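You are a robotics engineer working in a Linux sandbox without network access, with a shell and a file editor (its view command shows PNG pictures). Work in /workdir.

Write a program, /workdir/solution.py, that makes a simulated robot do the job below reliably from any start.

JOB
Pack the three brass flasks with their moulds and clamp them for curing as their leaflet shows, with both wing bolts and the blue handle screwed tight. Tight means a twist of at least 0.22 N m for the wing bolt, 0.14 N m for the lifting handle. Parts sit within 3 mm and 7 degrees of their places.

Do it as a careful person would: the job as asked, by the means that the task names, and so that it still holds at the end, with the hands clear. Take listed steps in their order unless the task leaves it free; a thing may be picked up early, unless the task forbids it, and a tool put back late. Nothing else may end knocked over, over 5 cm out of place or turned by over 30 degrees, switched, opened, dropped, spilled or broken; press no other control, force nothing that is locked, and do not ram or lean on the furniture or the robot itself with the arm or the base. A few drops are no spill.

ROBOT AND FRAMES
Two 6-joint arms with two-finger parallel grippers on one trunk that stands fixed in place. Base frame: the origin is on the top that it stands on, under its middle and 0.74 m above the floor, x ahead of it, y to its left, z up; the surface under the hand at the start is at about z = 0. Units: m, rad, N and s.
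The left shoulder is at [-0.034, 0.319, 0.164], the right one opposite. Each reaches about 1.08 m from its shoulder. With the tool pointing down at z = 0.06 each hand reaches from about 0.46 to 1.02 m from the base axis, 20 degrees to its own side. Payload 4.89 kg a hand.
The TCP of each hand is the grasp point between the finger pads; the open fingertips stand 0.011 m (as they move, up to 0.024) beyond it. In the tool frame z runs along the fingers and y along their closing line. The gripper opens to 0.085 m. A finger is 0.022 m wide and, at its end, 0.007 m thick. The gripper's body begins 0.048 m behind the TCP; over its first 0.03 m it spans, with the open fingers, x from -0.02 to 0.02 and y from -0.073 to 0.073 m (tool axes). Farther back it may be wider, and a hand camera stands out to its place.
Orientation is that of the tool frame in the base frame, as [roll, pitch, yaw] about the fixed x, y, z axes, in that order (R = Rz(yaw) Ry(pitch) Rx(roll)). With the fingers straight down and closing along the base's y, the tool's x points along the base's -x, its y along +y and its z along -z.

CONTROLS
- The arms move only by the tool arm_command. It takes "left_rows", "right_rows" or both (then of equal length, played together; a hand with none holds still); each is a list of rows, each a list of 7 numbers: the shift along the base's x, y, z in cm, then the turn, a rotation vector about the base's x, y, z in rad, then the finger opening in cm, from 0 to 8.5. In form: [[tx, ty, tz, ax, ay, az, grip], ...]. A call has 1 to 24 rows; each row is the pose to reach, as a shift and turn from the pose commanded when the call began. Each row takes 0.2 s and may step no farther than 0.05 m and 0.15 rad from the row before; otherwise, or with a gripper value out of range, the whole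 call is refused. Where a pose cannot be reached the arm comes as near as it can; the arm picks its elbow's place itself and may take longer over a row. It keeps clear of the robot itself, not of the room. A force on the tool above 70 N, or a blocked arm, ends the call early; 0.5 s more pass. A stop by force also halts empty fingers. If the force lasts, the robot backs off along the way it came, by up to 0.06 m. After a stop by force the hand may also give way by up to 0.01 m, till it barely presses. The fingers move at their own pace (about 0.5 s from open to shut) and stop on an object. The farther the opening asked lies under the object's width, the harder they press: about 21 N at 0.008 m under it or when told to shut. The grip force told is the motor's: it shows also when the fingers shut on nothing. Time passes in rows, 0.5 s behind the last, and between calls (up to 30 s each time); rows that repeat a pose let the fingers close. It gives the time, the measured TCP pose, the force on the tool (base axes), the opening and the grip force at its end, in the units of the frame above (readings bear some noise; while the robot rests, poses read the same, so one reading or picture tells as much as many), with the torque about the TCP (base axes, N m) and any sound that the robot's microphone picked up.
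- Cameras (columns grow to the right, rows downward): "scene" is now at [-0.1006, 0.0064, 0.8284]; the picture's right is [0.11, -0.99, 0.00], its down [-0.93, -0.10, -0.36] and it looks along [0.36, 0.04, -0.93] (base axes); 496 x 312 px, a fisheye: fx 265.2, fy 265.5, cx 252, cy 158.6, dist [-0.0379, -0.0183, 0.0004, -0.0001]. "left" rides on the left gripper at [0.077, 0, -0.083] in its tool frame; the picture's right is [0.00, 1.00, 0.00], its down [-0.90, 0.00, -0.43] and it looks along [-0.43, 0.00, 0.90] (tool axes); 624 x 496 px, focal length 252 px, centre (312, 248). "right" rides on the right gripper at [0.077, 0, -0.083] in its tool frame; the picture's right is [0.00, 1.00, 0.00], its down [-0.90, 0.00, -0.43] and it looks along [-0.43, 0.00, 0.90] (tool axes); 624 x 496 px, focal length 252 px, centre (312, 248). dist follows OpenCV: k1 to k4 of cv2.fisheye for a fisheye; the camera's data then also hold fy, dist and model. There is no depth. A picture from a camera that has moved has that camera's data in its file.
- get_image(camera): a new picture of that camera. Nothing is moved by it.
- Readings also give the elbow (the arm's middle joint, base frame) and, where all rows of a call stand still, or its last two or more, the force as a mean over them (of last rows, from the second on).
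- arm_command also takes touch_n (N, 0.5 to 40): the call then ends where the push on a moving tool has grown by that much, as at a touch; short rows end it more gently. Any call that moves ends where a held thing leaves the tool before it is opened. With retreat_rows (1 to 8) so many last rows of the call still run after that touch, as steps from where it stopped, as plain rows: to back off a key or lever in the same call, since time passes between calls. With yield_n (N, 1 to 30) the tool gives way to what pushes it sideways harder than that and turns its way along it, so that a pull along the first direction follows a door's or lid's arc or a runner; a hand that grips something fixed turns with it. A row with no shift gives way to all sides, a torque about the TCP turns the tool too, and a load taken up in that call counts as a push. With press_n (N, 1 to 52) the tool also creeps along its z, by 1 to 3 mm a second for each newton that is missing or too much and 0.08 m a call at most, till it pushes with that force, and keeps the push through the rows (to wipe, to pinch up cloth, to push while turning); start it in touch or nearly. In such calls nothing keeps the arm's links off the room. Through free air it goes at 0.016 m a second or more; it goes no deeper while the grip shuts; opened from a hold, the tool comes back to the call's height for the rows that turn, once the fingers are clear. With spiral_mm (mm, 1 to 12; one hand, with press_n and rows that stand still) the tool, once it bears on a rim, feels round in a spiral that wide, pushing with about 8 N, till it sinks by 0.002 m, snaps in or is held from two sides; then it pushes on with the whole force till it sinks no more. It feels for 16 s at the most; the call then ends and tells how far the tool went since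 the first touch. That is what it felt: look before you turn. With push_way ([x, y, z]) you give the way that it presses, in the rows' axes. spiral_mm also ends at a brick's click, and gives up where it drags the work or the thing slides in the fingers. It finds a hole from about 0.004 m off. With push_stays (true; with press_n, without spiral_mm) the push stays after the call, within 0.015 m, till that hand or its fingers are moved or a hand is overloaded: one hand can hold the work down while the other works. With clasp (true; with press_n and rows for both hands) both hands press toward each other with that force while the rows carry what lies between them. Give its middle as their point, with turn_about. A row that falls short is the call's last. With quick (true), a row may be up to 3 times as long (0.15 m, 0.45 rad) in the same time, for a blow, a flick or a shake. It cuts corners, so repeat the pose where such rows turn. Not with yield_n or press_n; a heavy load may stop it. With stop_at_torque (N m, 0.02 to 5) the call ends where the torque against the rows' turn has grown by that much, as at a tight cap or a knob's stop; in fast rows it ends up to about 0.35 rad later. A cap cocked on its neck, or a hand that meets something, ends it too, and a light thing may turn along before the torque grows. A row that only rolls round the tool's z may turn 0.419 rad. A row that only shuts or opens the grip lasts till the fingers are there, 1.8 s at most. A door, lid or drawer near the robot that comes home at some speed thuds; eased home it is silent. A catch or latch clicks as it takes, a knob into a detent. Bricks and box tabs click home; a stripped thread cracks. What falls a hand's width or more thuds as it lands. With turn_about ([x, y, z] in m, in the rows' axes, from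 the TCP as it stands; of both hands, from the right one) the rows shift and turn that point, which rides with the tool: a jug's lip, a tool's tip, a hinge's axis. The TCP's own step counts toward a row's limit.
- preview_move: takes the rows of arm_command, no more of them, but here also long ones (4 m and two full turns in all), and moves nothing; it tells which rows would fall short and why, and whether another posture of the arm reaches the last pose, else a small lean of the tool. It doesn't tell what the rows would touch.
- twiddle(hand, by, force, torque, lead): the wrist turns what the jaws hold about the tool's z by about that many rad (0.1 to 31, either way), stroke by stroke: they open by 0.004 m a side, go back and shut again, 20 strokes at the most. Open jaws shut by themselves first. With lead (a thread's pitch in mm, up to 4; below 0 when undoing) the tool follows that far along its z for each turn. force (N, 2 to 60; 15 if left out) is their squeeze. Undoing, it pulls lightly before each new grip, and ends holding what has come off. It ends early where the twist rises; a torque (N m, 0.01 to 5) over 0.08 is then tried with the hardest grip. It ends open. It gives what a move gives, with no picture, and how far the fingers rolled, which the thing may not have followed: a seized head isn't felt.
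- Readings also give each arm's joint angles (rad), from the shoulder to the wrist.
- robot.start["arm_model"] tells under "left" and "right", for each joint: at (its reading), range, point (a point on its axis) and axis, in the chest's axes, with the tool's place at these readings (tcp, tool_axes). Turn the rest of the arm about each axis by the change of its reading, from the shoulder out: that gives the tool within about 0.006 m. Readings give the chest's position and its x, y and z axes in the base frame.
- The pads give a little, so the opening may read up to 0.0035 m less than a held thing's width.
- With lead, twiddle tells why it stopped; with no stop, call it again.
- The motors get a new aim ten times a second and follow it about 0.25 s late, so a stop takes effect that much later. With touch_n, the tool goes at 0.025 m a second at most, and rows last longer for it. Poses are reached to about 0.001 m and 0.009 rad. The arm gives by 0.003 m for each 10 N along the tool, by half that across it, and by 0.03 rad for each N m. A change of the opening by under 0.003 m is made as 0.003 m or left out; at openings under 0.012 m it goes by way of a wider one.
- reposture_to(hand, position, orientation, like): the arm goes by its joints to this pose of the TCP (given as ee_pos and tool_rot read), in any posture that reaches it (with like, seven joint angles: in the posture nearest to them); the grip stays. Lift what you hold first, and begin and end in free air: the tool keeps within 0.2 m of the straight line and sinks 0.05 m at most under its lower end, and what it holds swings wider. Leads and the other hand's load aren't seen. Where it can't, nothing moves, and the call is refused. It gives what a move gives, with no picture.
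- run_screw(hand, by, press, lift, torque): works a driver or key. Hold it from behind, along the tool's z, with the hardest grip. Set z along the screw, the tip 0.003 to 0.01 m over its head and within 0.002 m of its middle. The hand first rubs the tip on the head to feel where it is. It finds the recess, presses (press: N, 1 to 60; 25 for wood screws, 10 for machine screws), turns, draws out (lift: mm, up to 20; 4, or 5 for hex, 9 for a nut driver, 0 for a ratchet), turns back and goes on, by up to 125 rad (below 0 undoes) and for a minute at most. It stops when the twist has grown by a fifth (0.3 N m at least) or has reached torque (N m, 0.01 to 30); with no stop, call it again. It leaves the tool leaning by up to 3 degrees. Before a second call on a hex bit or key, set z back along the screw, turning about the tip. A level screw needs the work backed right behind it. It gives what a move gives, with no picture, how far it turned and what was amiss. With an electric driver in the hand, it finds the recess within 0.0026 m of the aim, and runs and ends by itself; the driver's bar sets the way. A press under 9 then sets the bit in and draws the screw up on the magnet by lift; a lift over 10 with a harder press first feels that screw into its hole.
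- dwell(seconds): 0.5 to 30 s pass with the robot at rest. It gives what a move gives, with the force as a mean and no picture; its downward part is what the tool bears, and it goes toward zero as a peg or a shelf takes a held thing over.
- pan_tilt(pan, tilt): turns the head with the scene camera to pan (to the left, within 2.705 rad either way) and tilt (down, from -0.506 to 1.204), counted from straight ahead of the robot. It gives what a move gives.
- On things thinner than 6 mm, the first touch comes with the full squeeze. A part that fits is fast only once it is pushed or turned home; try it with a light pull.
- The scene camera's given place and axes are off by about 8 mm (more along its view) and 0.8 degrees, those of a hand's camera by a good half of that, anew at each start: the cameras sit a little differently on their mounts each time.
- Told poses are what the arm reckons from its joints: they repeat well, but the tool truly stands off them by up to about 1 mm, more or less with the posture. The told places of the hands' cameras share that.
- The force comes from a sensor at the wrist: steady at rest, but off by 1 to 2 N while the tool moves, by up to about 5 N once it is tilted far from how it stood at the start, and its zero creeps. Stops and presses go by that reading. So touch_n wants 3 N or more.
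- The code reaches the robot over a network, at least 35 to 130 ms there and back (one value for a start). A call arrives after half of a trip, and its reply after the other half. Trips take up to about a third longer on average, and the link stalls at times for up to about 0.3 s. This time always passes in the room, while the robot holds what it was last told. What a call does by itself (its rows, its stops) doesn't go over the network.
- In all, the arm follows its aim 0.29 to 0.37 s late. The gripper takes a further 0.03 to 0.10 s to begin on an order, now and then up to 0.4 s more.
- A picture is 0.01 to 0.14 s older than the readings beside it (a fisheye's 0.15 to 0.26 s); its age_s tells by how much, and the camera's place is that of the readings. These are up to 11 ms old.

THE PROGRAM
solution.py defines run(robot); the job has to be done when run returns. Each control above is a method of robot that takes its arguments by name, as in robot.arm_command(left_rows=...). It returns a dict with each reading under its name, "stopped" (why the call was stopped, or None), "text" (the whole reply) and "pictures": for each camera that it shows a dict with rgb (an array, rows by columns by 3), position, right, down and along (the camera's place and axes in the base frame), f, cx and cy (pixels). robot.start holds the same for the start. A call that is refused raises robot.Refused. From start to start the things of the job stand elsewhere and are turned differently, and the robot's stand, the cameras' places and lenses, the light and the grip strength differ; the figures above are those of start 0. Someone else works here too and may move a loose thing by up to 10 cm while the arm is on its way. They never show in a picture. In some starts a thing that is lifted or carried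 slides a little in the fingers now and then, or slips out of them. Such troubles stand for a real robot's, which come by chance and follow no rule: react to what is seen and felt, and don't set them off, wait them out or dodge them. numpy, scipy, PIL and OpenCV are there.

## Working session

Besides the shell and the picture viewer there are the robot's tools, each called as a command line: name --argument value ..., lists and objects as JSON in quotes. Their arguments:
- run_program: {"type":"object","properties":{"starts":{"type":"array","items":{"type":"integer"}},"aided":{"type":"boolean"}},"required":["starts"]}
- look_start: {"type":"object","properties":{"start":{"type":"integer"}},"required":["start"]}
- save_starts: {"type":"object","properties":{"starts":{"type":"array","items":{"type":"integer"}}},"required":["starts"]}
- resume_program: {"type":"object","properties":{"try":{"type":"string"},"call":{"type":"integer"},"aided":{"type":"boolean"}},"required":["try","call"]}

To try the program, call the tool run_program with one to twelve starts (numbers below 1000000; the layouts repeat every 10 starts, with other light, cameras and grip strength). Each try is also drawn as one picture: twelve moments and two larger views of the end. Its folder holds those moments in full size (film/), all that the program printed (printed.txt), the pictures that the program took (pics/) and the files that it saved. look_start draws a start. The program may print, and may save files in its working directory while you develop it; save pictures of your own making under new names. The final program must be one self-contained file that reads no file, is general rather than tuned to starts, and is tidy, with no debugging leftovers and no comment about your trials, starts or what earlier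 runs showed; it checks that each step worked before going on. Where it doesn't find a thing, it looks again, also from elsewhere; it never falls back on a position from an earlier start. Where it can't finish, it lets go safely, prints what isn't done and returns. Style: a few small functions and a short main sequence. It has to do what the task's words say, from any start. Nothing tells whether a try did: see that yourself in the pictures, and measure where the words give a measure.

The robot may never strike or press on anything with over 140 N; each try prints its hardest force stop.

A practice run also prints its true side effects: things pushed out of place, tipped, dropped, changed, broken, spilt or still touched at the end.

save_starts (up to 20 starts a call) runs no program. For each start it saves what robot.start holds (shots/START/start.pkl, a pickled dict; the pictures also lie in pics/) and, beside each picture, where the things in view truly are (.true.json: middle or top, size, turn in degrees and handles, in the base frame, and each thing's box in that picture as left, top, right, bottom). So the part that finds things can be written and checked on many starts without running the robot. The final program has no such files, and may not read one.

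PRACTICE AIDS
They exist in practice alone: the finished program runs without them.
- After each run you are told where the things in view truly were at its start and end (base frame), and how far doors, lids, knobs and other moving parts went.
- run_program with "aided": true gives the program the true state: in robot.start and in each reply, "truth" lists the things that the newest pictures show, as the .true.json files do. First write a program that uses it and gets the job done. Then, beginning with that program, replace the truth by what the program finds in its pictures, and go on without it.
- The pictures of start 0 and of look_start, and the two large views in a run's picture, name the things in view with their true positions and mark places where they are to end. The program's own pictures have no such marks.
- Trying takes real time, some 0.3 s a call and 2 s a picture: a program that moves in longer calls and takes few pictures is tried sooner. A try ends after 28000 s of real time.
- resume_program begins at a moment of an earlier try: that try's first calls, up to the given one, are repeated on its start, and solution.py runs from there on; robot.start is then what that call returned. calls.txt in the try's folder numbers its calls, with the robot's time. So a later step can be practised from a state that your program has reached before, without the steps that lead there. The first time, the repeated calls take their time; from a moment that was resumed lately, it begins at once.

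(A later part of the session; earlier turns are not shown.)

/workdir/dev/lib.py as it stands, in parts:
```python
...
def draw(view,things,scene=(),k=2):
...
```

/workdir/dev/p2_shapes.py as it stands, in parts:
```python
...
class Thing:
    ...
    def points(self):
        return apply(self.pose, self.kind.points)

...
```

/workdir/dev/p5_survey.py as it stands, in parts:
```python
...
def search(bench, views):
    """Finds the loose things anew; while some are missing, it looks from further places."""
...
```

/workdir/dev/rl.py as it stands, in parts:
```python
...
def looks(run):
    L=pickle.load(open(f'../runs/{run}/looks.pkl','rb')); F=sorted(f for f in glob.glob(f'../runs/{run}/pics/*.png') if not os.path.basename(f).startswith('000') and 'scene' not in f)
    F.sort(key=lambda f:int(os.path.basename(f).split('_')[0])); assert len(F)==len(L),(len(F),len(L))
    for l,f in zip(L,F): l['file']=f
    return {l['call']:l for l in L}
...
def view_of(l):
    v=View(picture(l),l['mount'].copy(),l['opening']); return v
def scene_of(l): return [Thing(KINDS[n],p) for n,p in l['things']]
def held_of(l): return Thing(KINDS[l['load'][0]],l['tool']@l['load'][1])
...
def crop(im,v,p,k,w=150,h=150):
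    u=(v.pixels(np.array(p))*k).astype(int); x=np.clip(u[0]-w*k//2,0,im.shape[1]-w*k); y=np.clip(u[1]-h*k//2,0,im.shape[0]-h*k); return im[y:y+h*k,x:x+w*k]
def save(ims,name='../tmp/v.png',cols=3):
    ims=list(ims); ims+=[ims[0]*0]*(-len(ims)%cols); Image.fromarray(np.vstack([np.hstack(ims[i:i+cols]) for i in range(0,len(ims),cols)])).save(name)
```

```bash
cd /workdir/runs; cut -c1-220 022_start0/log.txt | sed -n '1,12p;100,150p'
```

```text
  16   26.0 recognise 6 views, missing []
  26   56.5 calibrate left [-1.9  0.5  6.   4.7  2.1 -0.9  1.5]
  40   91.2 calibrate right [-1.8 -1.7  4.3 -3.4 -1.1  1.3  0.1]
  40   91.2 ==
  40   91.2 == lower half base 11
  45  106.2 refit lower half s 0.76 moved [-1.  -1.2 -0.2] err [-0.4 -0.8 -0.4] yaw -0.1 tilt 0
  49  113.6 take lower half left cost 1.2 tilt -0 aside 0 w 0.0480 g 20.8
  51  116.1 sight_load left s 0.68/0.69 slid [-0. -0. -0. -0. -0.] (free [-0.1 -0.1  0.1]) miss [ 0.1  0.1 -0.1] err [-0.5 -0.4  1. ] yaw 0.0 tilt 0
  51  116.1 refit base 0.3 s 0.84 moved [-0.6 -0.6 -0.2] 
  53  121.6 set_down left True miss [ 0.4 -0.4  1.2  0.   0.   0.2] F [ 0.   0.  -1.8]
  56  124.3 refit base 0.3 s 0.78 moved [ 0.4 -0.1  0.2] 
  56  124.3 refit lower half 0.4 s 0.75 moved [ 0.7 -1.   0. ] err [-0.4 -1.1 -0.3] yaw -0.1 tilt 0
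 209  404.6 set_down left False miss [ 0.2 -0.   3.8 -0.1 -0.3  0.1] F [ 0.4 -0.5 -2.1]
 212  407.2 sight_load left s 0.72/0.83 slid [-1.3  0.  -0.1  0.   3.6] (free [-1.3 -0.1  3.6]) miss [-0.   0.2  0.1] err [-0.6  0.6 -3.8] yaw -0.2 tilt 15
 212  407.2 refit base 0.3 s 0.81 moved [-0.5  0.4 -0.2] 
 214  411.6 set_down left False miss [ 0.2 -0.   3.1  0.1  0.  -0.2] F [ 0.   0.  -2.7]
 217  414.2 sight_load left s 0.63/0.81 slid [-0.   0.2  2.3 -0.  -2.8] (free [-0.   2.3 -2.8]) miss [ 0.2 -0.1  0.7] err [-1.   0.5 -2.6] yaw 0.4 tilt 14
 217  414.2 refit base 0.3 s 0.80 moved [-0.1 -0.4  0.2] 
 219  418.5 set_down left False miss [-0.1 -0.2  2.5  0.   0.1  0.2] F [ 0.2 -0.5 -1.5]
 222  421.1 sight_load left s 0.80/0.80 slid [-0.1  0.   0.  -0.   0. ] (free [-1.9 -1.1  7.5]) miss [0.4 0.2 0.1] err [ 0.1  0.  -2.8] yaw -0.1 tilt 11
 222  421.1 refit base 0.3 s 0.76 moved [ 0.2  0.6 -0.3] 
 224  425.4 set_down left False miss [ 0.8  0.1  2.2 -0.   0.1  0.1] F [ 0.5  0.1 -2.5]
 227  428.0 sight_load left s 0.78/0.83 slid [-0.3 -0.   0.  -0.   0. ] (free [-0.7  0.   2. ]) miss [0.  0.  0.1] err [ 0.   0.2 -2.6] yaw 0.5 tilt 9
 227  428.0 refit base 0.3 s 0.74 moved [-0.4  0.1 -0.5] 
 229  432.4 set_down left True miss [ 0.1  0.2  1.6  0.  -0.2  0.1] F [ 0.2  0.2 -0.5]
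 232  435.1 refit base 0.3 s 0.75 moved [-0.3 -0.4  0.1] 
 232  435.1 refit pink mould 0.4 s 0.91 moved [-0.6 -0.7  0.7] err [ 0.1 -0.2  0.1] yaw -0.5 tilt 0
 232  435.1 install pink mould lower half 7 on carrier [-0.3  0.4  0.4] on base [  -0.3   -1.1 -179.3]
 232  435.1 == upper half lower half 19
 234  437.7 refit upper half s 0.82 moved [ 0.   0.1 -0.4] err [-0.5 -1.3 -0. ] yaw -0.7 tilt 0
 238  445.1 take upper half left cost 0.2 tilt -0 aside 0 w 0.0480 g 20.2
 241  449.2 sight_load left s 0.75/0.78 slid [ 0.2 -0.1  0.  -0.   0. ] (free [-0.  -0.2  0.7]) miss [0.5 0.5 0.3] err [-0.  -1.1 -0.6] yaw -0.4 tilt 0
 241  449.2 refit base 0.3 s 0.60 moved [ 0.7 -0.1  0.3] 
 243  454.1 set_down left True miss [ 0.2  0.3 -0.1  0.   0.1 -0.2] F [-0.3 -0.4 -1.3]
 246  456.8 refit base 0.3 s 0.58 moved [0.1 0.2 0.3] 
 246  456.8 refit upper half 0.4 s 0.73 moved [-0.1  0.4 -0.2] err [ 0.1 -0.5  0.1] yaw 0.0 tilt 0
 246  456.8 install upper half lower half 19 on carrier [-0.2  1.  -0.7] on base [ -0.1  -0.5 179.6]
 246  456.8 == lid upper half 15
 249  460.9 refit lid s 0.83 moved [-0.1 -0.  -0.3] err [-0.4 -1.4  0.1] yaw -0.3 tilt 0
 253  468.2 take lid left cost 0.2 tilt -0 aside 0 w 0.0480 g 20.8
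 255  470.7 sight_load left s 0.65/0.82 slid [ 0.3 -0.1  0.7  0.   0.3] (free [0.3 0.7 0.3]) miss [0.1 0.1 0.3] err [ 0.4 -0.8  0.2] yaw 0.3 tilt 0
 255  470.7 refit base 0.3 s 0.59 moved [ 0.  -0.1 -0.2] 
 257  475.5 set_down left True miss [-0.1  0.3  0.1 -0.3 -0.1  0.1] F [-0.3 -0.5 -2. ]
 260  478.1 refit base 0.3 s 0.55 moved [-0.1 -0.1  0. ] 
 260  478.1 refit lid 0.4 s 0.83 moved [-0.4  0.3  0.1] err [-0.2 -1.1  0.2] yaw 0.2 tilt 0
 260  478.1 install lid upper half 15 on carrier [-0.2  0.6  0.3] on base [ -0.4   0.1 179.9]
 260  478.1 == pressure plate lid 9.05
 263  482.5 refit pressure plate s 0.71 moved [-0.2 -0.3 -0.1] err [-0.1 -1.2 -0. ] yaw -0.1 tilt 0
 267  489.2 take pressure plate left cost 4.5 tilt -48 aside 0 w 0.0380 g 16.5
 270  492.4 sight_load left s 0.72/0.73 slid [ 0.2 -0.  -0.   0.  -0. ] (free [ 0.1 -0.1 -0.6]) miss [0.3 0.1 0.2] err [ 0.3 -0.8  0.3] yaw 0.3 tilt 0
 270  492.4 refit  base  0.3 FAILED the base is not where it should be
 270  492.4 install  pressure plate lid 9.05 FAILED the base is not where it should be
 276  502.5 put_back left 
 292  524.8 recognise 6 views, missing []
 296  538.0 refit pressure plate s 0.72 moved [-0.5 -0.4  0. ] err [-0.2 -0.4  0. ] yaw -0.2 tilt 0
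 300  544.8 take pressure plate left cost 4.8 tilt -48 aside 0 w 0.0380 g 16.5
 303  548.0 sight_load left s 0.70/0.73 slid [ 1. -0.  0.  0. -0.] (free [ 0.8 -0.1 -0.7]) miss [-0.3 -0.2 -0.4] err [-0.3 -0.4 -0.2] yaw 0.0 tilt 0
 303  548.0 refit  base  0.3 FAILED the base is not where it should be
 303  548.0 install  pressure plate lid 9.05 FAILED the base is not where it should be
 309  558.3 put_back left 
 325  580.3 recognise 6 views, missing []
 328  591.5 refit pressure plate s 0.71 moved [-0.4 -0.3  0. ] err [-0.6 -0.7 -0. ] yaw -0.1 tilt 0
 332  598.2 take pressure plate left cost 4.8 tilt -48 aside 0 w 0.0380 g 16.9
```

```bash
cd /workdir/runs; for s in 0 2 3 4 5 6 7 8 9; do echo "== $s"; grep -h "^ *[0-9]* *[0-9.]* take .*cost" 022_start$s/log.txt | awk '{$1="";$2="";$3=""; printf "%s |", $0}' | sed 's/ half//g; s/ cost / c/g; s/ tilt / t/g; s/ aside 0//g; s/ w 0.0/ w/g; s/ left/ L/g; s/ right/ R/g' | cut -c1-900; echo; done
```

```text
== 0
   lower L c1.2 t-0 w480 g 20.8 |   yellow mould L c0.9 t-0 w384 g 20.4 |   upper L c0.4 t-0 w480 g 20.5 |   lid L c7.6 t16 w480 g 20.3 |   lower L c0.9 t-0 w480 g 16.5 |   blue mould L c0.1 t-0 w384 g 20.3 |   upper L c0.1 t-0 w480 g 20.4 |   lid L c1.6 t8 w480 g 20.5 |   lower L c0.1 t-0 w480 g 20.9 |   pink mould L c0.9 t-8 w384 g 20.4 |   upper L c0.2 t-0 w480 g 20.2 |   lid L c0.2 t-0 w480 g 20.8 |   pressure plate L c4.5 t-48 w380 g 16.5 |   pressure plate L c4.8 t-48 w380 g 16.5 |   pressure plate L c4.8 t-48 w380 g 16.9 |   pressure plate L c4.6 t-48 w380 g 16.4 |   pressure plate L c4.6 t-48 w380 g 16.6 |   pressure plate L c4.7 t-48 w380 g 16.9 |

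== 2
   lower L c4.3 t8 w480 g 40.3 |   yellow mould L c0.1 t-0 w384 g 40.4 |   upper L c0.2 t-0 w480 g 39.7 |   lid L c2.3 t16 w480 g 40.2 |   lower L c0.2 t-0 w480 g 40.1 |   blue mould L c0.9 t-0 w384 g 39.8 |   upper L c0.2 t-0 w480 g 40.4 |   lid L c1.7 t-8 w480 g 40.9 |   lower L c0.1 t-0 w480 g 40.1 |   pink mould L c0.1 t-0 w384 g 40.2 |   upper L c0.1 t-0 w480 g 40.1 |   lid L c1.5 t-16 w480 g 41.1 |   pressure plate L c0.2 t-0 w380 g 33.6 |   spring L c0.1 t-0 w208 g 32.2 |   spring L c0.1 t-0 w208 g 33.2 |   handle L c9.6 t8 w336 g 36.5 |   wing bolt L c1.2 t8 w440 g 40.0 |   wing bolt L c2.8 t32 w440 g 39.9 |

== 3
   lower L c0.5 t-0 w480 g 23.2 |   yellow mould L c0.8 t-8 w384 g 21.1 |   upper L c0.4 t-0 w480 g 20.3 |   lid L c3.1 t16 w480 g 23.5 |   lower L c0.2 t-0 w480 g 23.0 |   blue mould L c0.8 t-8 w384 g 20.3 |   upper L c0.1 t-0 w480 g 22.9 |   lid L c0.9 t8 w480 g 25.2 |   lower L c0.0 t-0 w480 g 23.2 |   pink mould L c0.9 t-0 w384 g 20.5 |

== 4
   lower L c0.5 t-0 w480 g 33.1 |   yellow mould L c0.1 t-0 w385 g 32.8 |   upper L c0.1 t-0 w480 g 33.3 |   lid L c2.5 t8 w480 g 33.0 |   lower L c0.1 t-0 w480 g 33.2 |   blue mould L c0.9 t-0 w385 g 33.2 |   upper L c0.0 t-0 w480 g 33.0 |   lid L c2.2 t-24 w480 g 33.1 |   lower L c0.1 t-0 w480 g 33.6 |   pink mould L c0.1 t-0 w385 g 32.7 |   upper L c0.0 t-0 w480 g 32.9 |   lid L c0.0 t-0 w480 g 33.1 |   pressure plate L c0.1 t-0 w380 g 37.7 |

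== 5
   lower L c0.5 t-0 w479 g 37.4 |   yellow mould L c0.0 t-0 w385 g 36.8 |   upper L c0.2 t-0 w479 g 37.0 |   lid L c2.3 t16 w479 g 38.2 |   lid L c1.9 t16 w479 g 37.6 |   lower L c0.2 t-0 w479 g 37.9 |   blue mould L c1.2 t8 w385 g 37.1 |   upper L c0.1 t-0 w479 g 37.4 |   lid L c0.9 t-0 w479 g 37.3 |   lower L c0.0 t-0 w479 g 37.4 |   pink mould L c5.2 t32 w385 g 37.5 |   pink mould L c19.4 t-40 aside -35 w385 g 36.9 |   upper L c0.5 t-0 w479 g 37.9 |   lid L c0.9 t-0 w479 g 37.0 |   pressure plate L c1.5 t-16 w382 g 37.8 |   pressure plate L c1.8 t-16 w382 g 30.0 |   pressure plate L c1.8 t-16 w382 g 30.5 |   pressure plate L c1.8 t-16 w382 g 38.0 |   pressure plate L c1.8 t-16 w382 g 30.6 |   pressure plate L c1.8 t-16 w382 g 30.0 |

== 6
   lower L c0.5 t-0 w480 g 41.8 |   yellow mould L c0.3 t-0 w384 g 40.8 |   upper L c3.1 t-24 w480 g 41.0 |   lid R c12.4 t-0 w480 g 40.8 |   lower L c0.6 t-0 w480 g 41.5 |   blue mould L c0.9 t-0 w384 g 41.2 |   blue mould L c0.5 t-0 w384 g 40.4 |   blue mould L c1.2 t8 w384 g 40.9 |   upper L c0.1 t-0 w480 g 41.3 |   lid R c14.5 t-24 w480 g 41.3 |   lower L c0.5 t-0 w480 g 40.7 |   pink mould L c0.3 t-0 w384 g 41.0 |   pink mould L c0.5 t-0 w384 g 41.7 |   pink mould L c0.5 t-0 w384 g 41.5 |   pink mould L c0.5 t-0 w384 g 41.4 |   pink mould L c0.5 t-0 w384 g 41.0 |   pink mould L c0.5 t-0 w384 g 41.0 |

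== 7
   lower L c2.4 t-24 w480 g 22.9 |   yellow mould L c0.9 t-0 w384 g 22.3 |   upper L c1.6 t8 w480 g 22.4 |

== 8
   lower L c1.8 t16 w481 g 29.9 |   yellow mould L c0.1 t-0 w384 g 26.4 |   upper L c0.9 t-0 w481 g 30.3 |   lid L c12.9 t24 aside -35 w481 g 30.2 |   lid L c1.1 t-8 w481 g 29.8 |   lower L c0.1 t-0 w481 g 30.0 |   blue mould L c0.1 t-0 w384 g 26.6 |

== 9
   lower L c6.1 t32 w480 g 38.4 |   yellow mould L c0.3 t-0 w384 g 31.2 |   upper L c0.7 t-8 w480 g 37.4 |   lid L c2.2 t-24 w480 g 38.4 |   lower L c0.3 t-0 w480 g 38.6 |   blue mould L c0.0 t-0 w384 g 30.7 |   upper L c0.1 t-0 w480 g 37.6 |   lid L c0.9 t-0 w480 g 38.2 |   lower L c0.5 t-0 w480 g 38.9 |   pink mould L c0.4 t-0 w384 g 30.3 |   pink mould L c0.5 t-0 w384 g 30.6 |   pink mould L c0.5 t-0 w384 g 30.7 |   pink mould L c0.5 t-0 w384 g 30.2 |   pink mould L c0.5 t-0 w384 g 30.8 |   pink mould L c0.5 t-0 w384 g 30.9 |
```

```bash
cd /workdir/runs; f(){ awk -v a="$2" '$0 ~ a {p=1} p{print; if(++n>='$3') exit}' 022_start$1/log.txt | grep -v "refit base" | cut -c1-170; echo; }; f 0 "== pink" 8; f 3 "== pink" 24; f 4 "== pressure" 24
```

```text
 199  386.7 == pink mould lower half 7
 201  390.0 refit pink mould s 0.88 moved [ 0.6 -1.   0.4] err [-0.6 -0.6  0. ] yaw -0.9 tilt 0
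 205  396.7 take pink mould left cost 0.9 tilt -8 aside 0 w 0.0384 g 20.4
 207  399.9 sight_load left s 0.70/0.83 slid [-3.3 -0.2 -2.9 -0.  17.6] (free [-3.3 -2.9 17.6]) miss [-0.3  0.2  0. ] err [ 0.2 -0.3 -3.4] yaw 0.2 tilt 0
 209  404.6 set_down left False miss [ 0.2 -0.   3.8 -0.1 -0.3  0.1] F [ 0.4 -0.5 -2.1]
 212  407.2 sight_load left s 0.72/0.83 slid [-1.3  0.  -0.1  0.   3.6] (free [-1.3 -0.1  3.6]) miss [-0.   0.2  0.1] err [-0.6  0.6 -3.8] yaw -0.2 tilt 15

 166  285.2 == pink mould lower half 7
 169  293.0 refit pink mould s 0.89 moved [ 1.  -1.3  0.6] err [0.4 0.9 0. ] yaw -0.2 tilt 0
 173  299.5 take pink mould left cost 0.9 tilt -0 aside 0 w 0.0384 g 20.5
 175  302.6 sight_load left s 0.68/0.85 slid [-4.2 -0.  -4.2 -0.  19.9] (free [-4.2 -4.2 19.9]) miss [-0.1  0.2 -0. ] err [ 0.6  0.9 -4.9] yaw 0.1 tilt 1
 177  307.3 set_down left False miss [ 0.2 -0.   3.1  0.1 -0.3  0.2] F [-0.5  1.   1.1]
 180  309.8 sight_load left s 0.69/0.86 slid [-0.5  0.1  1.  -0.   0.9] (free [-0.5  1.   0.9]) miss [-0.1  0.1 -0. ] err [ 0.7 -0.4 -4. ] yaw -0.1 tilt 17
 182  314.1 set_down left False miss [-0.  -0.2  2.8 -0.2  0.2  0.1] F [0.  1.  1.6]
 185  316.7 sight_load left s 0.66/0.84 slid [-0.3 -0.   1.4  0.   0.1] (free [-0.3  1.4  0.1]) miss [-0.   0.   0.6] err [ 0.8 -0.6 -2.8] yaw -0.6 tilt 16
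 187  321.0 set_down left False miss [ 0.  -0.5  3.3 -0.   0.2  0. ] F [0.5 1.9 0.9]
 190  323.6 sight_load left s 0.60/0.83 slid [-3.7  0.  -1.3 -0.  12.1] (free [-3.7 -1.3 12.1]) miss [0.4 0.  0.2] err [ 0.4  0.  -5.3] yaw -0.6 tilt 11
 192  328.0 set_down left False miss [-0.   0.1  4.2  0.2 -0.4 -0.3] F [0.7 1.3 2.5]
 195  330.6 sight_load left s 0.69/0.80 slid [-0.   0.   1.1  0.  -3.3] (free [-0.   1.1 -3.3]) miss [ 0.2 -0.1  0.7] err [ 0.5 -0.6 -3.9] yaw -0.7 tilt 20
 197  334.9 set_down left False miss [ 0.5  0.1  2.4 -0.3 -0.1 -0.1] F [0.  1.1 2.2]
 200  337.5 sight_load left s 0.75/0.82 slid [-0.4 -0.   0.   0.   0. ] (free [-2.2  0.7  9.5]) miss [-0.5 -0.2  0.1] err [-0.   0.3 -4.8] yaw -0.1 tilt 14
 202  341.9 set_down left False miss [-0.  -0.5  2.3 -0.1  0.1  0.3] F [0.2 0.9 3.5]
 203  343.0 install  pink mould lower half 7 FAILED the pink mould does not go into its place
 203  343.0 put_back  left FAILED the left arm finds no free way
 203  343.0 put_back  left FAILED the left arm finds no free way

 209  362.3 == pressure plate lid 9.05
 212  366.3 refit pressure plate s 0.66 moved [-2.1  0.8  0. ] err [-1.4  0.2 -0. ] yaw -0.2 tilt 0
 216  373.2 take pressure plate left cost 0.1 tilt -0 aside 0 w 0.0380 g 37.7
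 219  377.0 sight_load left s 0.58/0.67 slid [-0.2  0.1  0.  -0.1  0. ] (free [-0.9 -0.3  0.3]) miss [ 0.1 -0.5 -0. ] err [-1.1  0.3  0.2] yaw -0.3 tilt 0
 221  381.9 set_down left False miss [ 0.3 -0.7  2.7  0.1 -0.3 -0.2] F [-0.2  0.2 -2.1]
 224  384.6 sight_load left s 0.59/0.68 slid [-0.1 -0.   0.  -0.1  0. ] (free [-0.7 -0.4  0.2]) miss [-0.1 -0.   0. ] err [-0.6  1.2  0.2] yaw -0.4 tilt 0
 226  389.4 set_down left False miss [-0.   0.3  2.7  0.   0.2  0.1] F [-0.5  0.5 -2. ]
 229  392.2 sight_load left s 0.63/0.69 slid [-0.4 -0.  -0.  -0.   0. ] (free [-0.7 -0.3  0.2]) miss [-0.2  0.1  0.1] err [-0.9  1.1 -0.7] yaw -0.4 tilt 0
 231  397.1 set_down left False miss [ 0.5  0.1  2.5 -0.  -0.1 -0.1] F [ 0.  -0.2 -1.5]
 234  399.8 sight_load left s 0.65/0.68 slid [-0.1 -0.  -0.  -0.   0. ] (free [-0.3 -0.3  0.3]) miss [-0.1 -0.1  0.5] err [-1.4  0.8 -0.3] yaw -0.5 tilt 0
 236  404.6 set_down left False miss [ 0.  -0.6  2.8 -0.1 -0.1  0.1] F [ 0.4  0.2 -1.7]
 239  407.4 sight_load left s 0.66/0.69 slid [-0.1  0.  -0.  -0.   0. ] (free [-0.2 -0.3  0.4]) miss [ 0.2 -0.4  0.3] err [-1.1  0.9 -0.5] yaw -0.0 tilt 0
 241  412.3 set_down left False miss [ 0.2 -0.5  2.8 -0.1 -0.1 -0.2] F [ 0.1  0.6 -2.4]
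 244  415.0 sight_load left s 0.64/0.68 slid [-0.1 -0.  -0.  -0.   0. ] (free [-0.3 -0.4  0.3]) miss [ 0.1  0.3 -0.5] err [-0.4  1.2 -0.5] yaw -0.6 tilt 0
 246  419.9 set_down left False miss [-0.3  0.2  2.5 -0.  -0.1  0.1] F [-0.2  0.4 -2.3]
 247  421.1 install  pressure plate lid 9.05 FAILED the pressure plate does not go into its place
 247  421.1 put_back  left FAILED the left arm finds no free way
 247  421.1 put_back  left FAILED the left arm finds no free way
```

```bash
cd /workdir/dev; cat > t30.py <<'E'
from rl import *
ims=[]
for run,calls in (('022_start0',[207]),('022_start3',[175]),('022_start9',None),('022_start6',None)):
    L=looks(run)
    if calls is None:
        calls=[c for c,l in L.items() if l['load'] and l['load'][0] in ('pink mould','blue mould')]
        calls=[next(c for c in calls if L[c]['load'][0]==n) for n in ('blue mould','pink mould')]
    for c in calls:
        l=L[c]; v=view_of(l); h=held_of(l)
        a=crop(draw(v,[],k=3),v,h.points.mean(0),3,200,150); b=crop(draw(v,[h],k=3),v,h.points.mean(0),3,200,150)
        ims+=[b]
save(ims,cols=2)
E
python3 t30.py; cd ../runs;  f(){ awk -v a="$2" '$0 ~ a {p=1} p{print; if(++n>='$3') exit}' 022_start$1/log.txt | grep -v "refit base" | cut -c1-170; echo; }; f 6 "== blue" 10; f 9 "== pink" 10
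```

```text
 149  302.8 == blue mould lower half 7
 151  308.7 refit blue mould s 0.79 moved [-0.  -0.1  1.1] err [-1.  -0.7  0. ] yaw 1.3 tilt 0
 155  315.6 take blue mould left cost 0.9 tilt -0 aside 0 w 0.0384 g 41.2
 157  318.6 sight_load left s 0.65/0.75 slid [-4.7  0.2 -4.2  0.  19.8] (free [-4.7 -4.2 19.8]) miss [-0.2  0.1  0.3] err [-0.4 -0.4 -5.5] yaw 0.2 tilt 0
 159  323.1 set_down left False miss [ 0.2  0.   3.7  0.1 -0.  -0.4] F [-0.6  0.2  0.1]
 162  325.6 sight_load left s 0.79/0.82 slid [-0.  0.  0.  0.  0.] (free [-0.1  0.1  0.6]) miss [ 0.2  0.1 -0.3] err [ 0.1 -3.  -5.4] yaw 0.7 tilt 20
 164  329.8 set_down left False miss [ 0.7 -0.   3.5 -0.  -0.  -0.3] F [-0.2 -0.1  0.1]
 167  332.2 sight_load left s 0.79/0.82 slid [-0.1 -0.1  0.  -0.   0. ] (free [-0.2  0.1  1.6]) miss [ 0.2  0.1 -0.1] err [ 0.4 -3.3 -5. ] yaw 0.2 tilt 19

 182  322.8 == pink mould lower half 7
 184  325.9 refit pink mould s 0.77 moved [ 0.6 -0.9 -0.5] err [ 0.3 -1.1  0. ] yaw 0.5 tilt 0
 188  332.5 take pink mould left cost 0.4 tilt -0 aside 0 w 0.0384 g 30.3
 191  336.8 sight_load left s 0.61/0.79 slid [-5.7  0.2 -5.2  0.  22.5] (free [-5.7 -5.2 22.5]) miss [-0.  -0.5 -0.2] err [-0.3 -1.  -6.3] yaw 0.1 tilt 0
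 193  341.7 set_down left False miss [ 0.2 -0.9  3.4  0.1 -0.  -0. ] F [0.5 1.2 0.5]
 196  344.3 sight_load left s 0.79/0.81 slid [-0.1  0.   0.   0.   0. ] (free [-0.2  0.   1. ]) miss [-0.2 -0.2 -0.1] err [-0.   1.6 -6. ] yaw 0.6 tilt 22
 198  348.6 set_down left False miss [0.2 0.4 2.9 0.1 0.1 0.1] F [0.1 1.  0. ]
 201  351.2 sight_load left s 0.79/0.84 slid [-0.1 -0.   0.   0.   0. ] (free [-0.2  0.2  1. ]) miss [-0.6  0.3 -0.1] err [ 0.2  1.7 -6. ] yaw 0.1 tilt 22
```

View /workdir/tmp/v.png

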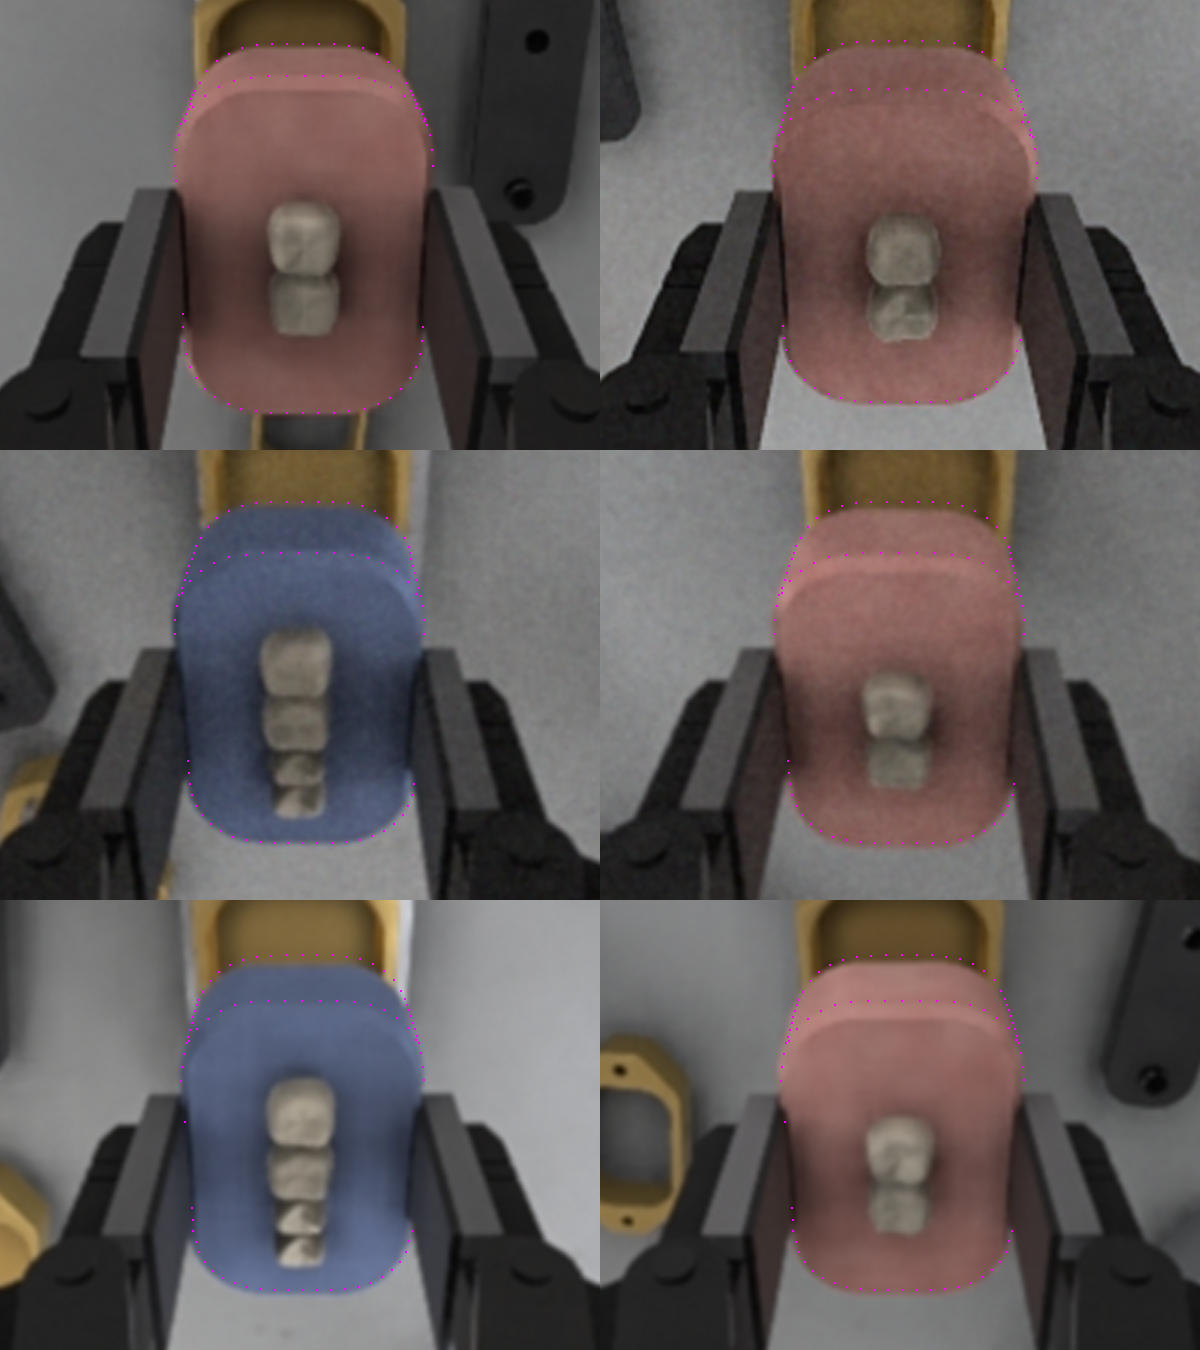

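```bash
cd /workdir/runs; for s in 0 2 3 4 5 6 7 8 9; do awk -v s=$s '/ take .*cost/{n=$4" "$5; t=$0; sub(/.*tilt /,"",t); sub(/ .*/,"",t); p=1} /sight_load/&&p{p=0; print s, n, "t" t, $0}' 022_start$s/log.txt; done | sed 's/miss \[[^]]*\]//; s/sight_load//; s/  */ /g' | python3 -c "
import sys,re
for l in sys.stdin:
    m=re.search(r'slid \[([^]]*)\] \(free \[([^]]*)\]\).*?(?:err \[([^]]*)\] yaw (\S+) tilt (\S+))?$',l.strip())
    if not m: print('??',l.strip()[:150]); continue
    s=list(map(float,m[1].split())); f=list(map(float,m[2].split())); e=list(map(float,m[3].split())) if m[3] else [0,0,0]
    if max(map(abs,s))>1.5 or abs(f[2])>4 or max(map(abs,e))>1.8 or (m[5] and int(m[5])>1): print(l.strip()[:170])
"
```

```text
0 lid left t16 119 250.7 left s 0.45/0.77 slid [-0.5 -0.1 -2.6 -0.1 0.4] (free [-0.5 -2.6 0.4]) err [-0.3 -1.4 0.4] yaw -0.3 tilt 0
0 blue mould t-0 146 302.4 left s 0.64/0.77 slid [-3. -0. -4.1 0. 19.2] (free [-3. -4.1 19.2]) err [-0.1 -0.8 -4.9] yaw -0.1 tilt 0
0 pink mould t-8 207 399.9 left s 0.70/0.83 slid [-3.3 -0.2 -2.9 -0. 17.6] (free [-3.3 -2.9 17.6]) err [ 0.2 -0.3 -3.4] yaw 0.2 tilt 0
2 blue mould t-0 123 225.4 left s 0.77/0.85 slid [-0.4 0.2 -0. 0. 0. ] (free [-5.1 -5.1 21.2]) err [1.2 0.4 0.1] yaw -0.3 tilt 0
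2 pink mould t-0 179 307.3 left s 0.74/0.80 slid [0.6 0.2 0. 0. 0. ] (free [-3.7 -4.7 20.1]) err [ 0.6 -0.5 0.2] yaw 0.4 tilt 0
2 spring left t-0 234 386.5 left s 0.62/0.74 slid [-1.8 0.2 0.8 -0.1 4.8] (free [-1.8 0.8 4.8]) err [0.4 0.3 0.1] yaw -38.1 tilt 0
2 spring left t-0 252 412.8 left s 0.71/0.75 slid [ 0.2 0.2 -0. -0. 0. ] (free [-2.9 -0. 8.2]) err [ 0.1 -0.8 0. ] yaw 40.6 tilt 0
3 yellow mould t-8 66 137.4 left s 0.77/0.82 slid [ 0.2 -0.1 -0. 0. -0. ] (free [-1.7 -2.4 12.9]) err [0.8 0.7 0.2] yaw 0.4 tilt 0
3 blue mould t-8 121 219.1 left s 0.37/0.82 slid [-2. 0.3 -4.1 -0.1 13.2] (free [-2. -4.1 13.2]) err [ 0.7 2.6 -1.7] yaw 0.5 tilt 3
3 pink mould t-0 175 302.6 left s 0.68/0.85 slid [-4.2 -0. -4.2 -0. 19.9] (free [-4.2 -4.2 19.9]) err [ 0.6 0.9 -4.9] yaw 0.1 tilt 1
4 lower half t-0 107 203.2 left s 0.61/0.61 slid [ 0. 0.1 -0. 0. -0. ] (free [ 0. -0.1 -0.2]) err [-1.9 -0.3 0.1] yaw 0.6 tilt 0
4 pink mould t-0 176 312.4 left s 0.66/0.73 slid [-0.5 0.1 0. 0. 0. ] (free [-5.1 -5.3 22. ]) err [-1.4 0.9 -0.9] yaw -0.3 tilt 0
5 yellow mould t-0 65 133.7 left s 0.69/0.80 slid [ 0.6 -0.2 0.5 -0. -3.2] (free [ 0.6 0.5 -3.2]) err [-0.5 0.1 0.8] yaw 0.2 tilt 0
?? 5 lid left t16 104 193.6 left FAILED the lid has shifted in the fingers
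5 lid left t16 134 247.4 left s 0.34/0.76 slid [ 2.7 -0.1 1. -0.3 -17.3] (free [ 2.7 1. -17.3]) err [-0.1 -1.5 -0. ] yaw -0.3 tilt 17
5 blue mould t8 186 337.1 left s 0.52/0.75 slid [ 0.9 -0.1 -1. 0. -4.2] (free [ 0.9 -1. -4.2]) err [ 0.2 -0.4 0.8] yaw 0.2 tilt 1
5 pink mould t32 250 433.2 left s 0.43/0.69 slid [ 0.6 -0. 2.2 0. -1.4] (free [ 0.6 2.2 -1.4]) err [-0.1 -1. 2.1] yaw 0.3 tilt 1
5 pink mould t-40 331 568.8 left s 0.77/0.81 slid [-0.4 -0.2 0. 0. -0. ] (free [-2.3 1.7 12.1]) err [-0. -0.2 -0.5] yaw -0.6 tilt 0
6 yellow mould t-0 75 162.0 left s 0.60/0.76 slid [-1.8 0.3 -1.6 0. 1.5] (free [-1.8 -1.6 1.5]) err [-0.1 1. -1.7] yaw 0.2 tilt 0
6 blue mould t-0 157 318.6 left s 0.65/0.75 slid [-4.7 0.2 -4.2 0. 19.8] (free [-4.7 -4.2 19.8]) err [-0.4 -0.4 -5.5] yaw 0.2 tilt 0
6 blue mould t-0 215 413.2 left s 0.64/0.81 slid [-4.4 0.3 -5.1 -0. 20.3] (free [-4.4 -5.1 20.3]) err [-0. -1. -6.] yaw 0.1 tilt 0
6 pink mould t-0 335 618.3 left s 0.64/0.81 slid [-4.6 0.2 -4. 0. 20.7] (free [-4.6 -4. 20.7]) err [-0.8 -0.2 -5.9] yaw 0.3 tilt 1
6 pink mould t-0 365 670.1 left s 0.67/0.82 slid [-4.4 0.3 -4.8 0. 20.6] (free [-4.4 -4.8 20.6]) err [-0.1 -0.6 -5.6] yaw 0.5 tilt 0
6 pink mould t-0 422 759.6 left s 0.69/0.84 slid [-4.1 0.3 -4.6 0. 20.4] (free [-4.1 -4.6 20.4]) err [-0. -1.2 -5.8] yaw 0.6 tilt 0
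6 pink mould t-0 480 850.7 left s 0.70/0.82 slid [-4.3 0.3 -4.3 -0. 20.3] (free [-4.3 -4.3 20.3]) err [-0.7 -0.7 -5.1] yaw 0.5 tilt 0
6 pink mould t-0 538 941.2 left s 0.69/0.83 slid [-4.3 0.2 -4.6 0. 20.6] (free [-4.3 -4.6 20.6]) err [-0.3 -1.2 -5.6] yaw 0.6 tilt 0
6 pink mould t-0 596 1031.8 left s 0.69/0.81 slid [-4.2 0.3 -5. 0. 20.4] (free [-4.2 -5. 20.4]) err [-0.7 -0.9 -5. ] yaw 0.5 tilt 0
7 yellow mould t-0 65 143.2 left s 0.63/0.78 slid [-1.1 -0.2 -1.4 0.1 1.6] (free [-1.1 -1.4 1.6]) err [ 0.7 1.6 -1.2] yaw 0.0 tilt 0
9 yellow mould t-0 64 134.4 left s 0.68/0.81 slid [-1.1 0.2 -0.8 0.1 1.8] (free [-1.1 -0.8 1.8]) err [-0.1 0.2 -0.7] yaw 0.5 tilt 0
9 pink mould t-0 191 336.8 left s 0.61/0.79 slid [-5.7 0.2 -5.2 0. 22.5] (free [-5.7 -5.2 22.5]) err [-0.3 -1. -6.3] yaw 0.1 tilt 0
9 pink mould t-0 248 426.9 left s 0.63/0.79 slid [-4.9 0.1 -5.6 -0. 21.5] (free [-4.9 -5.6 21.5]) err [-0.2 -1.1 -5.4] yaw -0.2 tilt 0
9 pink mould t-0 307 519.6 left s 0.65/0.77 slid [-5.1 0.2 -5.2 -0. 21.5] (free [-5.1 -5.2 21.5]) err [-0.7 -0.7 -5.9] yaw 0.5 tilt 0
9 pink mould t-0 364 607.7 left s 0.64/0.77 slid [-5.2 0.1 -5.2 -0. 21.5] (free [-5.2 -5.2 21.5]) err [-0.5 -0.6 -5.9] yaw -0.5 tilt 0
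9 pink mould t-0 421 694.9 left s 0.66/0.80 slid [-5.2 0.1 -5.7 0. 22.5] (free [-5.2 -5.7 22.5]) err [-0.7 -0.7 -5.9] yaw 0.5 tilt 0
9 pink mould t-0 478 782.9 left s 0.65/0.77 slid [-5.1 0.1 -5.1 -0. 21.5] (free [-5.1 -5.1 21.5]) err [-0.6 -0.6 -6.3] yaw -0.1 tilt 0
```

```bash
cd /workdir/runs; grep -v "refit base 0.3 s" 022_start8/log.txt | sed -n '/== lid/,$p' | cut -c1-190
```

```text
  86  171.1 == lid upper half 15
  88  174.9 refit lid s 0.79 moved [0.8 1.9 0. ] err [0.3 1.5 0. ] yaw 0.2 tilt 0
  92  182.2 take lid left cost 12.9 tilt 24 aside -35 w 0.0481 g 30.2
  93  184.2    ! left stopped in row 4 (left hand): the held thing left the tool; the commanded pose is now the measured one [] [-0.4, -0.4, 1.0]
  93  184.2    play failed: the lid is not between the fingers miss [  49.  -144.   -13.8   -0.    -0.1   -3.5] F [-0.4 -0.4  1. ] at [ 361.  -310.   114.5] q [0.92, 0.65, 1.45, 2.42, 1.3, -
  93  184.2 install  lid upper half 15 FAILED the lid is not between the fingers
 107  203.7 recognise 6 views, missing []
 109  216.3 refit lid s 0.83 moved [ 0.5  0.2 -0.2] err [0.4 0.9 0.1] yaw 0.4 tilt 0
 113  222.9 take lid left cost 1.1 tilt -8 aside 0 w 0.0481 g 29.8
 115  225.9 sight_load left s 0.77/0.80 slid [-0.   0.2  0.   0.   0. ] (free [0.1 0.5 0. ]) miss [-0.1  0.1  0.5] err [-0.1  0.9 -0.4] yaw 0.4 tilt 0
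 117  230.4 set_down left True miss [ 0.3 -0.1 -0.2  0.   0.1  0. ] F [ 0.1  0.2 -0.8]
 120  233.1 refit lid 0.4 s 0.86 moved [ 0.2 -0.3 -0.1] err [0.8 1.1 0.1] yaw 0.2 tilt 0
 120  233.1 install lid upper half 15 on carrier [   0.7   -0.6 -179.9] on base [ 0.  -0.3 -0.7]
 120  233.1 == lower half lid 9.05
 122  235.5 refit lower half s 0.82 moved [ 0.4 -0.1 -0.2] err [-0.2  1.2 -0.3] yaw 0.3 tilt 0
 126  242.2 take lower half left cost 0.1 tilt -0 aside 0 w 0.0481 g 30.0
 128  244.5 sight_load left s 0.65/0.67 slid [-0.2  0.1 -0.  -0.1 -0. ] (free [-0.8 -0.8  0.7]) miss [ 0.1 -0.2 -0.2] err [-0.   0.2  0.5] yaw -0.1 tilt 0
 130  249.1 set_down left True miss [-0.1 -0.6  1.  -0.1  0.  -0.1] F [-0.2 -0.1 -1.1]
 133  251.8 refit lower half 0.4 s 0.71 moved [ 0.2  0.3 -0.4] err [ 0.6  1.5 -0.3] yaw 0.1 tilt 0
 133  251.8 install lower half lid 9.05 on carrier [ 0.2  0.5 -0.1] on base [ 0.2  0.1 -0.8]
 133  251.8 == blue mould lower half 7
 135  255.2 refit blue mould s 0.76 moved [-0.1 -1.   0.8] err [0.  0.8 0. ] yaw 0.1 tilt 0
 139  261.8 take blue mould left cost 0.1 tilt -0 aside 0 w 0.0384 g 26.6
 140  264.2    ! left stopped in row 7 (left hand): the held thing left the tool; the commanded pose is now the measured one [] [-0.2, -0.2, 0.0]
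 140  264.2    play failed: the blue mould is not between the fingers miss [ 60.1  94.6 -17.6   0.2   0.2   4.9] F [-0.2 -0.2  0. ] at [372.6 -64.  134.3] q [0.76, 0.29, 1.8, 2.09, 1.57, 2.4
 140  264.2 install  blue mould lower half 7 FAILED the blue mould is not between the fingers
 155  286.6 recognise 6 views, missing []
 157  298.0 refit  blue mould  FAILED the blue mould is not where it should be
 157  298.0 take  blue mould  FAILED the blue mould is not where it should be
 157  298.0 install  blue mould lower half 7 FAILED the blue mould is not where it should be
 172  320.1 recognise 6 views, missing []
 174  332.2 refit  blue mould  FAILED the blue mould is not where it should be
 174  332.2 take  blue mould  FAILED the blue mould is not where it should be
 174  332.2 install  blue mould lower half 7 FAILED the blue mould is not where it should be
 189  354.5 recognise 6 views, missing []
 192  368.5 refit  blue mould  FAILED the blue mould is not where it should be
 192  368.5 take  blue mould  FAILED the blue mould is not where it should be
 192  368.5 install  blue mould lower half 7 FAILED the blue mould is not where it should be
 207  390.9 recognise 6 views, missing []
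 209  403.2 refit  blue mould  FAILED the blue mould is not where it should be
 209  403.2 take  blue mould  FAILED the blue mould is not where it should be
 209  403.2 install  blue mould lower half 7 FAILED the blue mould is not where it should be
 224  425.6 recognise 6 views, missing []
 227  439.6 refit  blue mould  FAILED the blue mould is not where it should be
 227  439.6 take  blue mould  FAILED the blue mould is not where it should be
 227  439.6 install  blue mould lower half 7 FAILED the blue mould is not where it should be
 229  441.5 end
```

```bash
cd /workdir/dev; cat > t31.py <<'E'
from rl import *
ims=[]
for run,c,name in (('022_start8',157,'blue mould'),('022_start0',270,'base'),('022_start5',None,'base'),('022_start5',104,'lid')):
    L=looks(run)
    if c is None: c=next(c for c,l in L.items() if l['load'] and l['load'][0]=='pressure plate')
    l=L[c]; v=view_of(l); sc=scene_of(l); h=[held_of(l)] if l['load'] else []
    ts=[sc[i] for i in l['packed']] if name=='base' else [t for t in sc if t.kind.name==name] if not h else h
    print(run,c,[ (t['name'],t['centre'],t['yaw'],t.get('tilt')) for t in l['truth'] if name.split()[-1] in t['name']])
    ims.append(draw(v,ts,sc+h,k=1))
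save(ims,cols=2)
E
python3 t31.py
```

```text
022_start8 157 [('bridge mould', [0.312, -0.159, 0.031], -91.0, 0), ('bridge mould', [0.34, -0.003, 0.013], -98.0, 161), ('bridge mould', [0.22, 0.085, 0.013], -68.0, 0)]
022_start0 270 [('flask clamp base', [0.289, -0.143, 0.031], -95.0, 0)]
022_start5 394 [('flask clamp base', [0.265, -0.161, 0.031], -86.0, 0)]
022_start5 104 [('flask lid', [0.265, -0.16, 0.106], -86.0, 34), ('flask lid', [0.295, -0.427, 0.006], -57.0, 0), ('flask lid', [0.457, -0.212, 0.006], -98.0, 0)]
```

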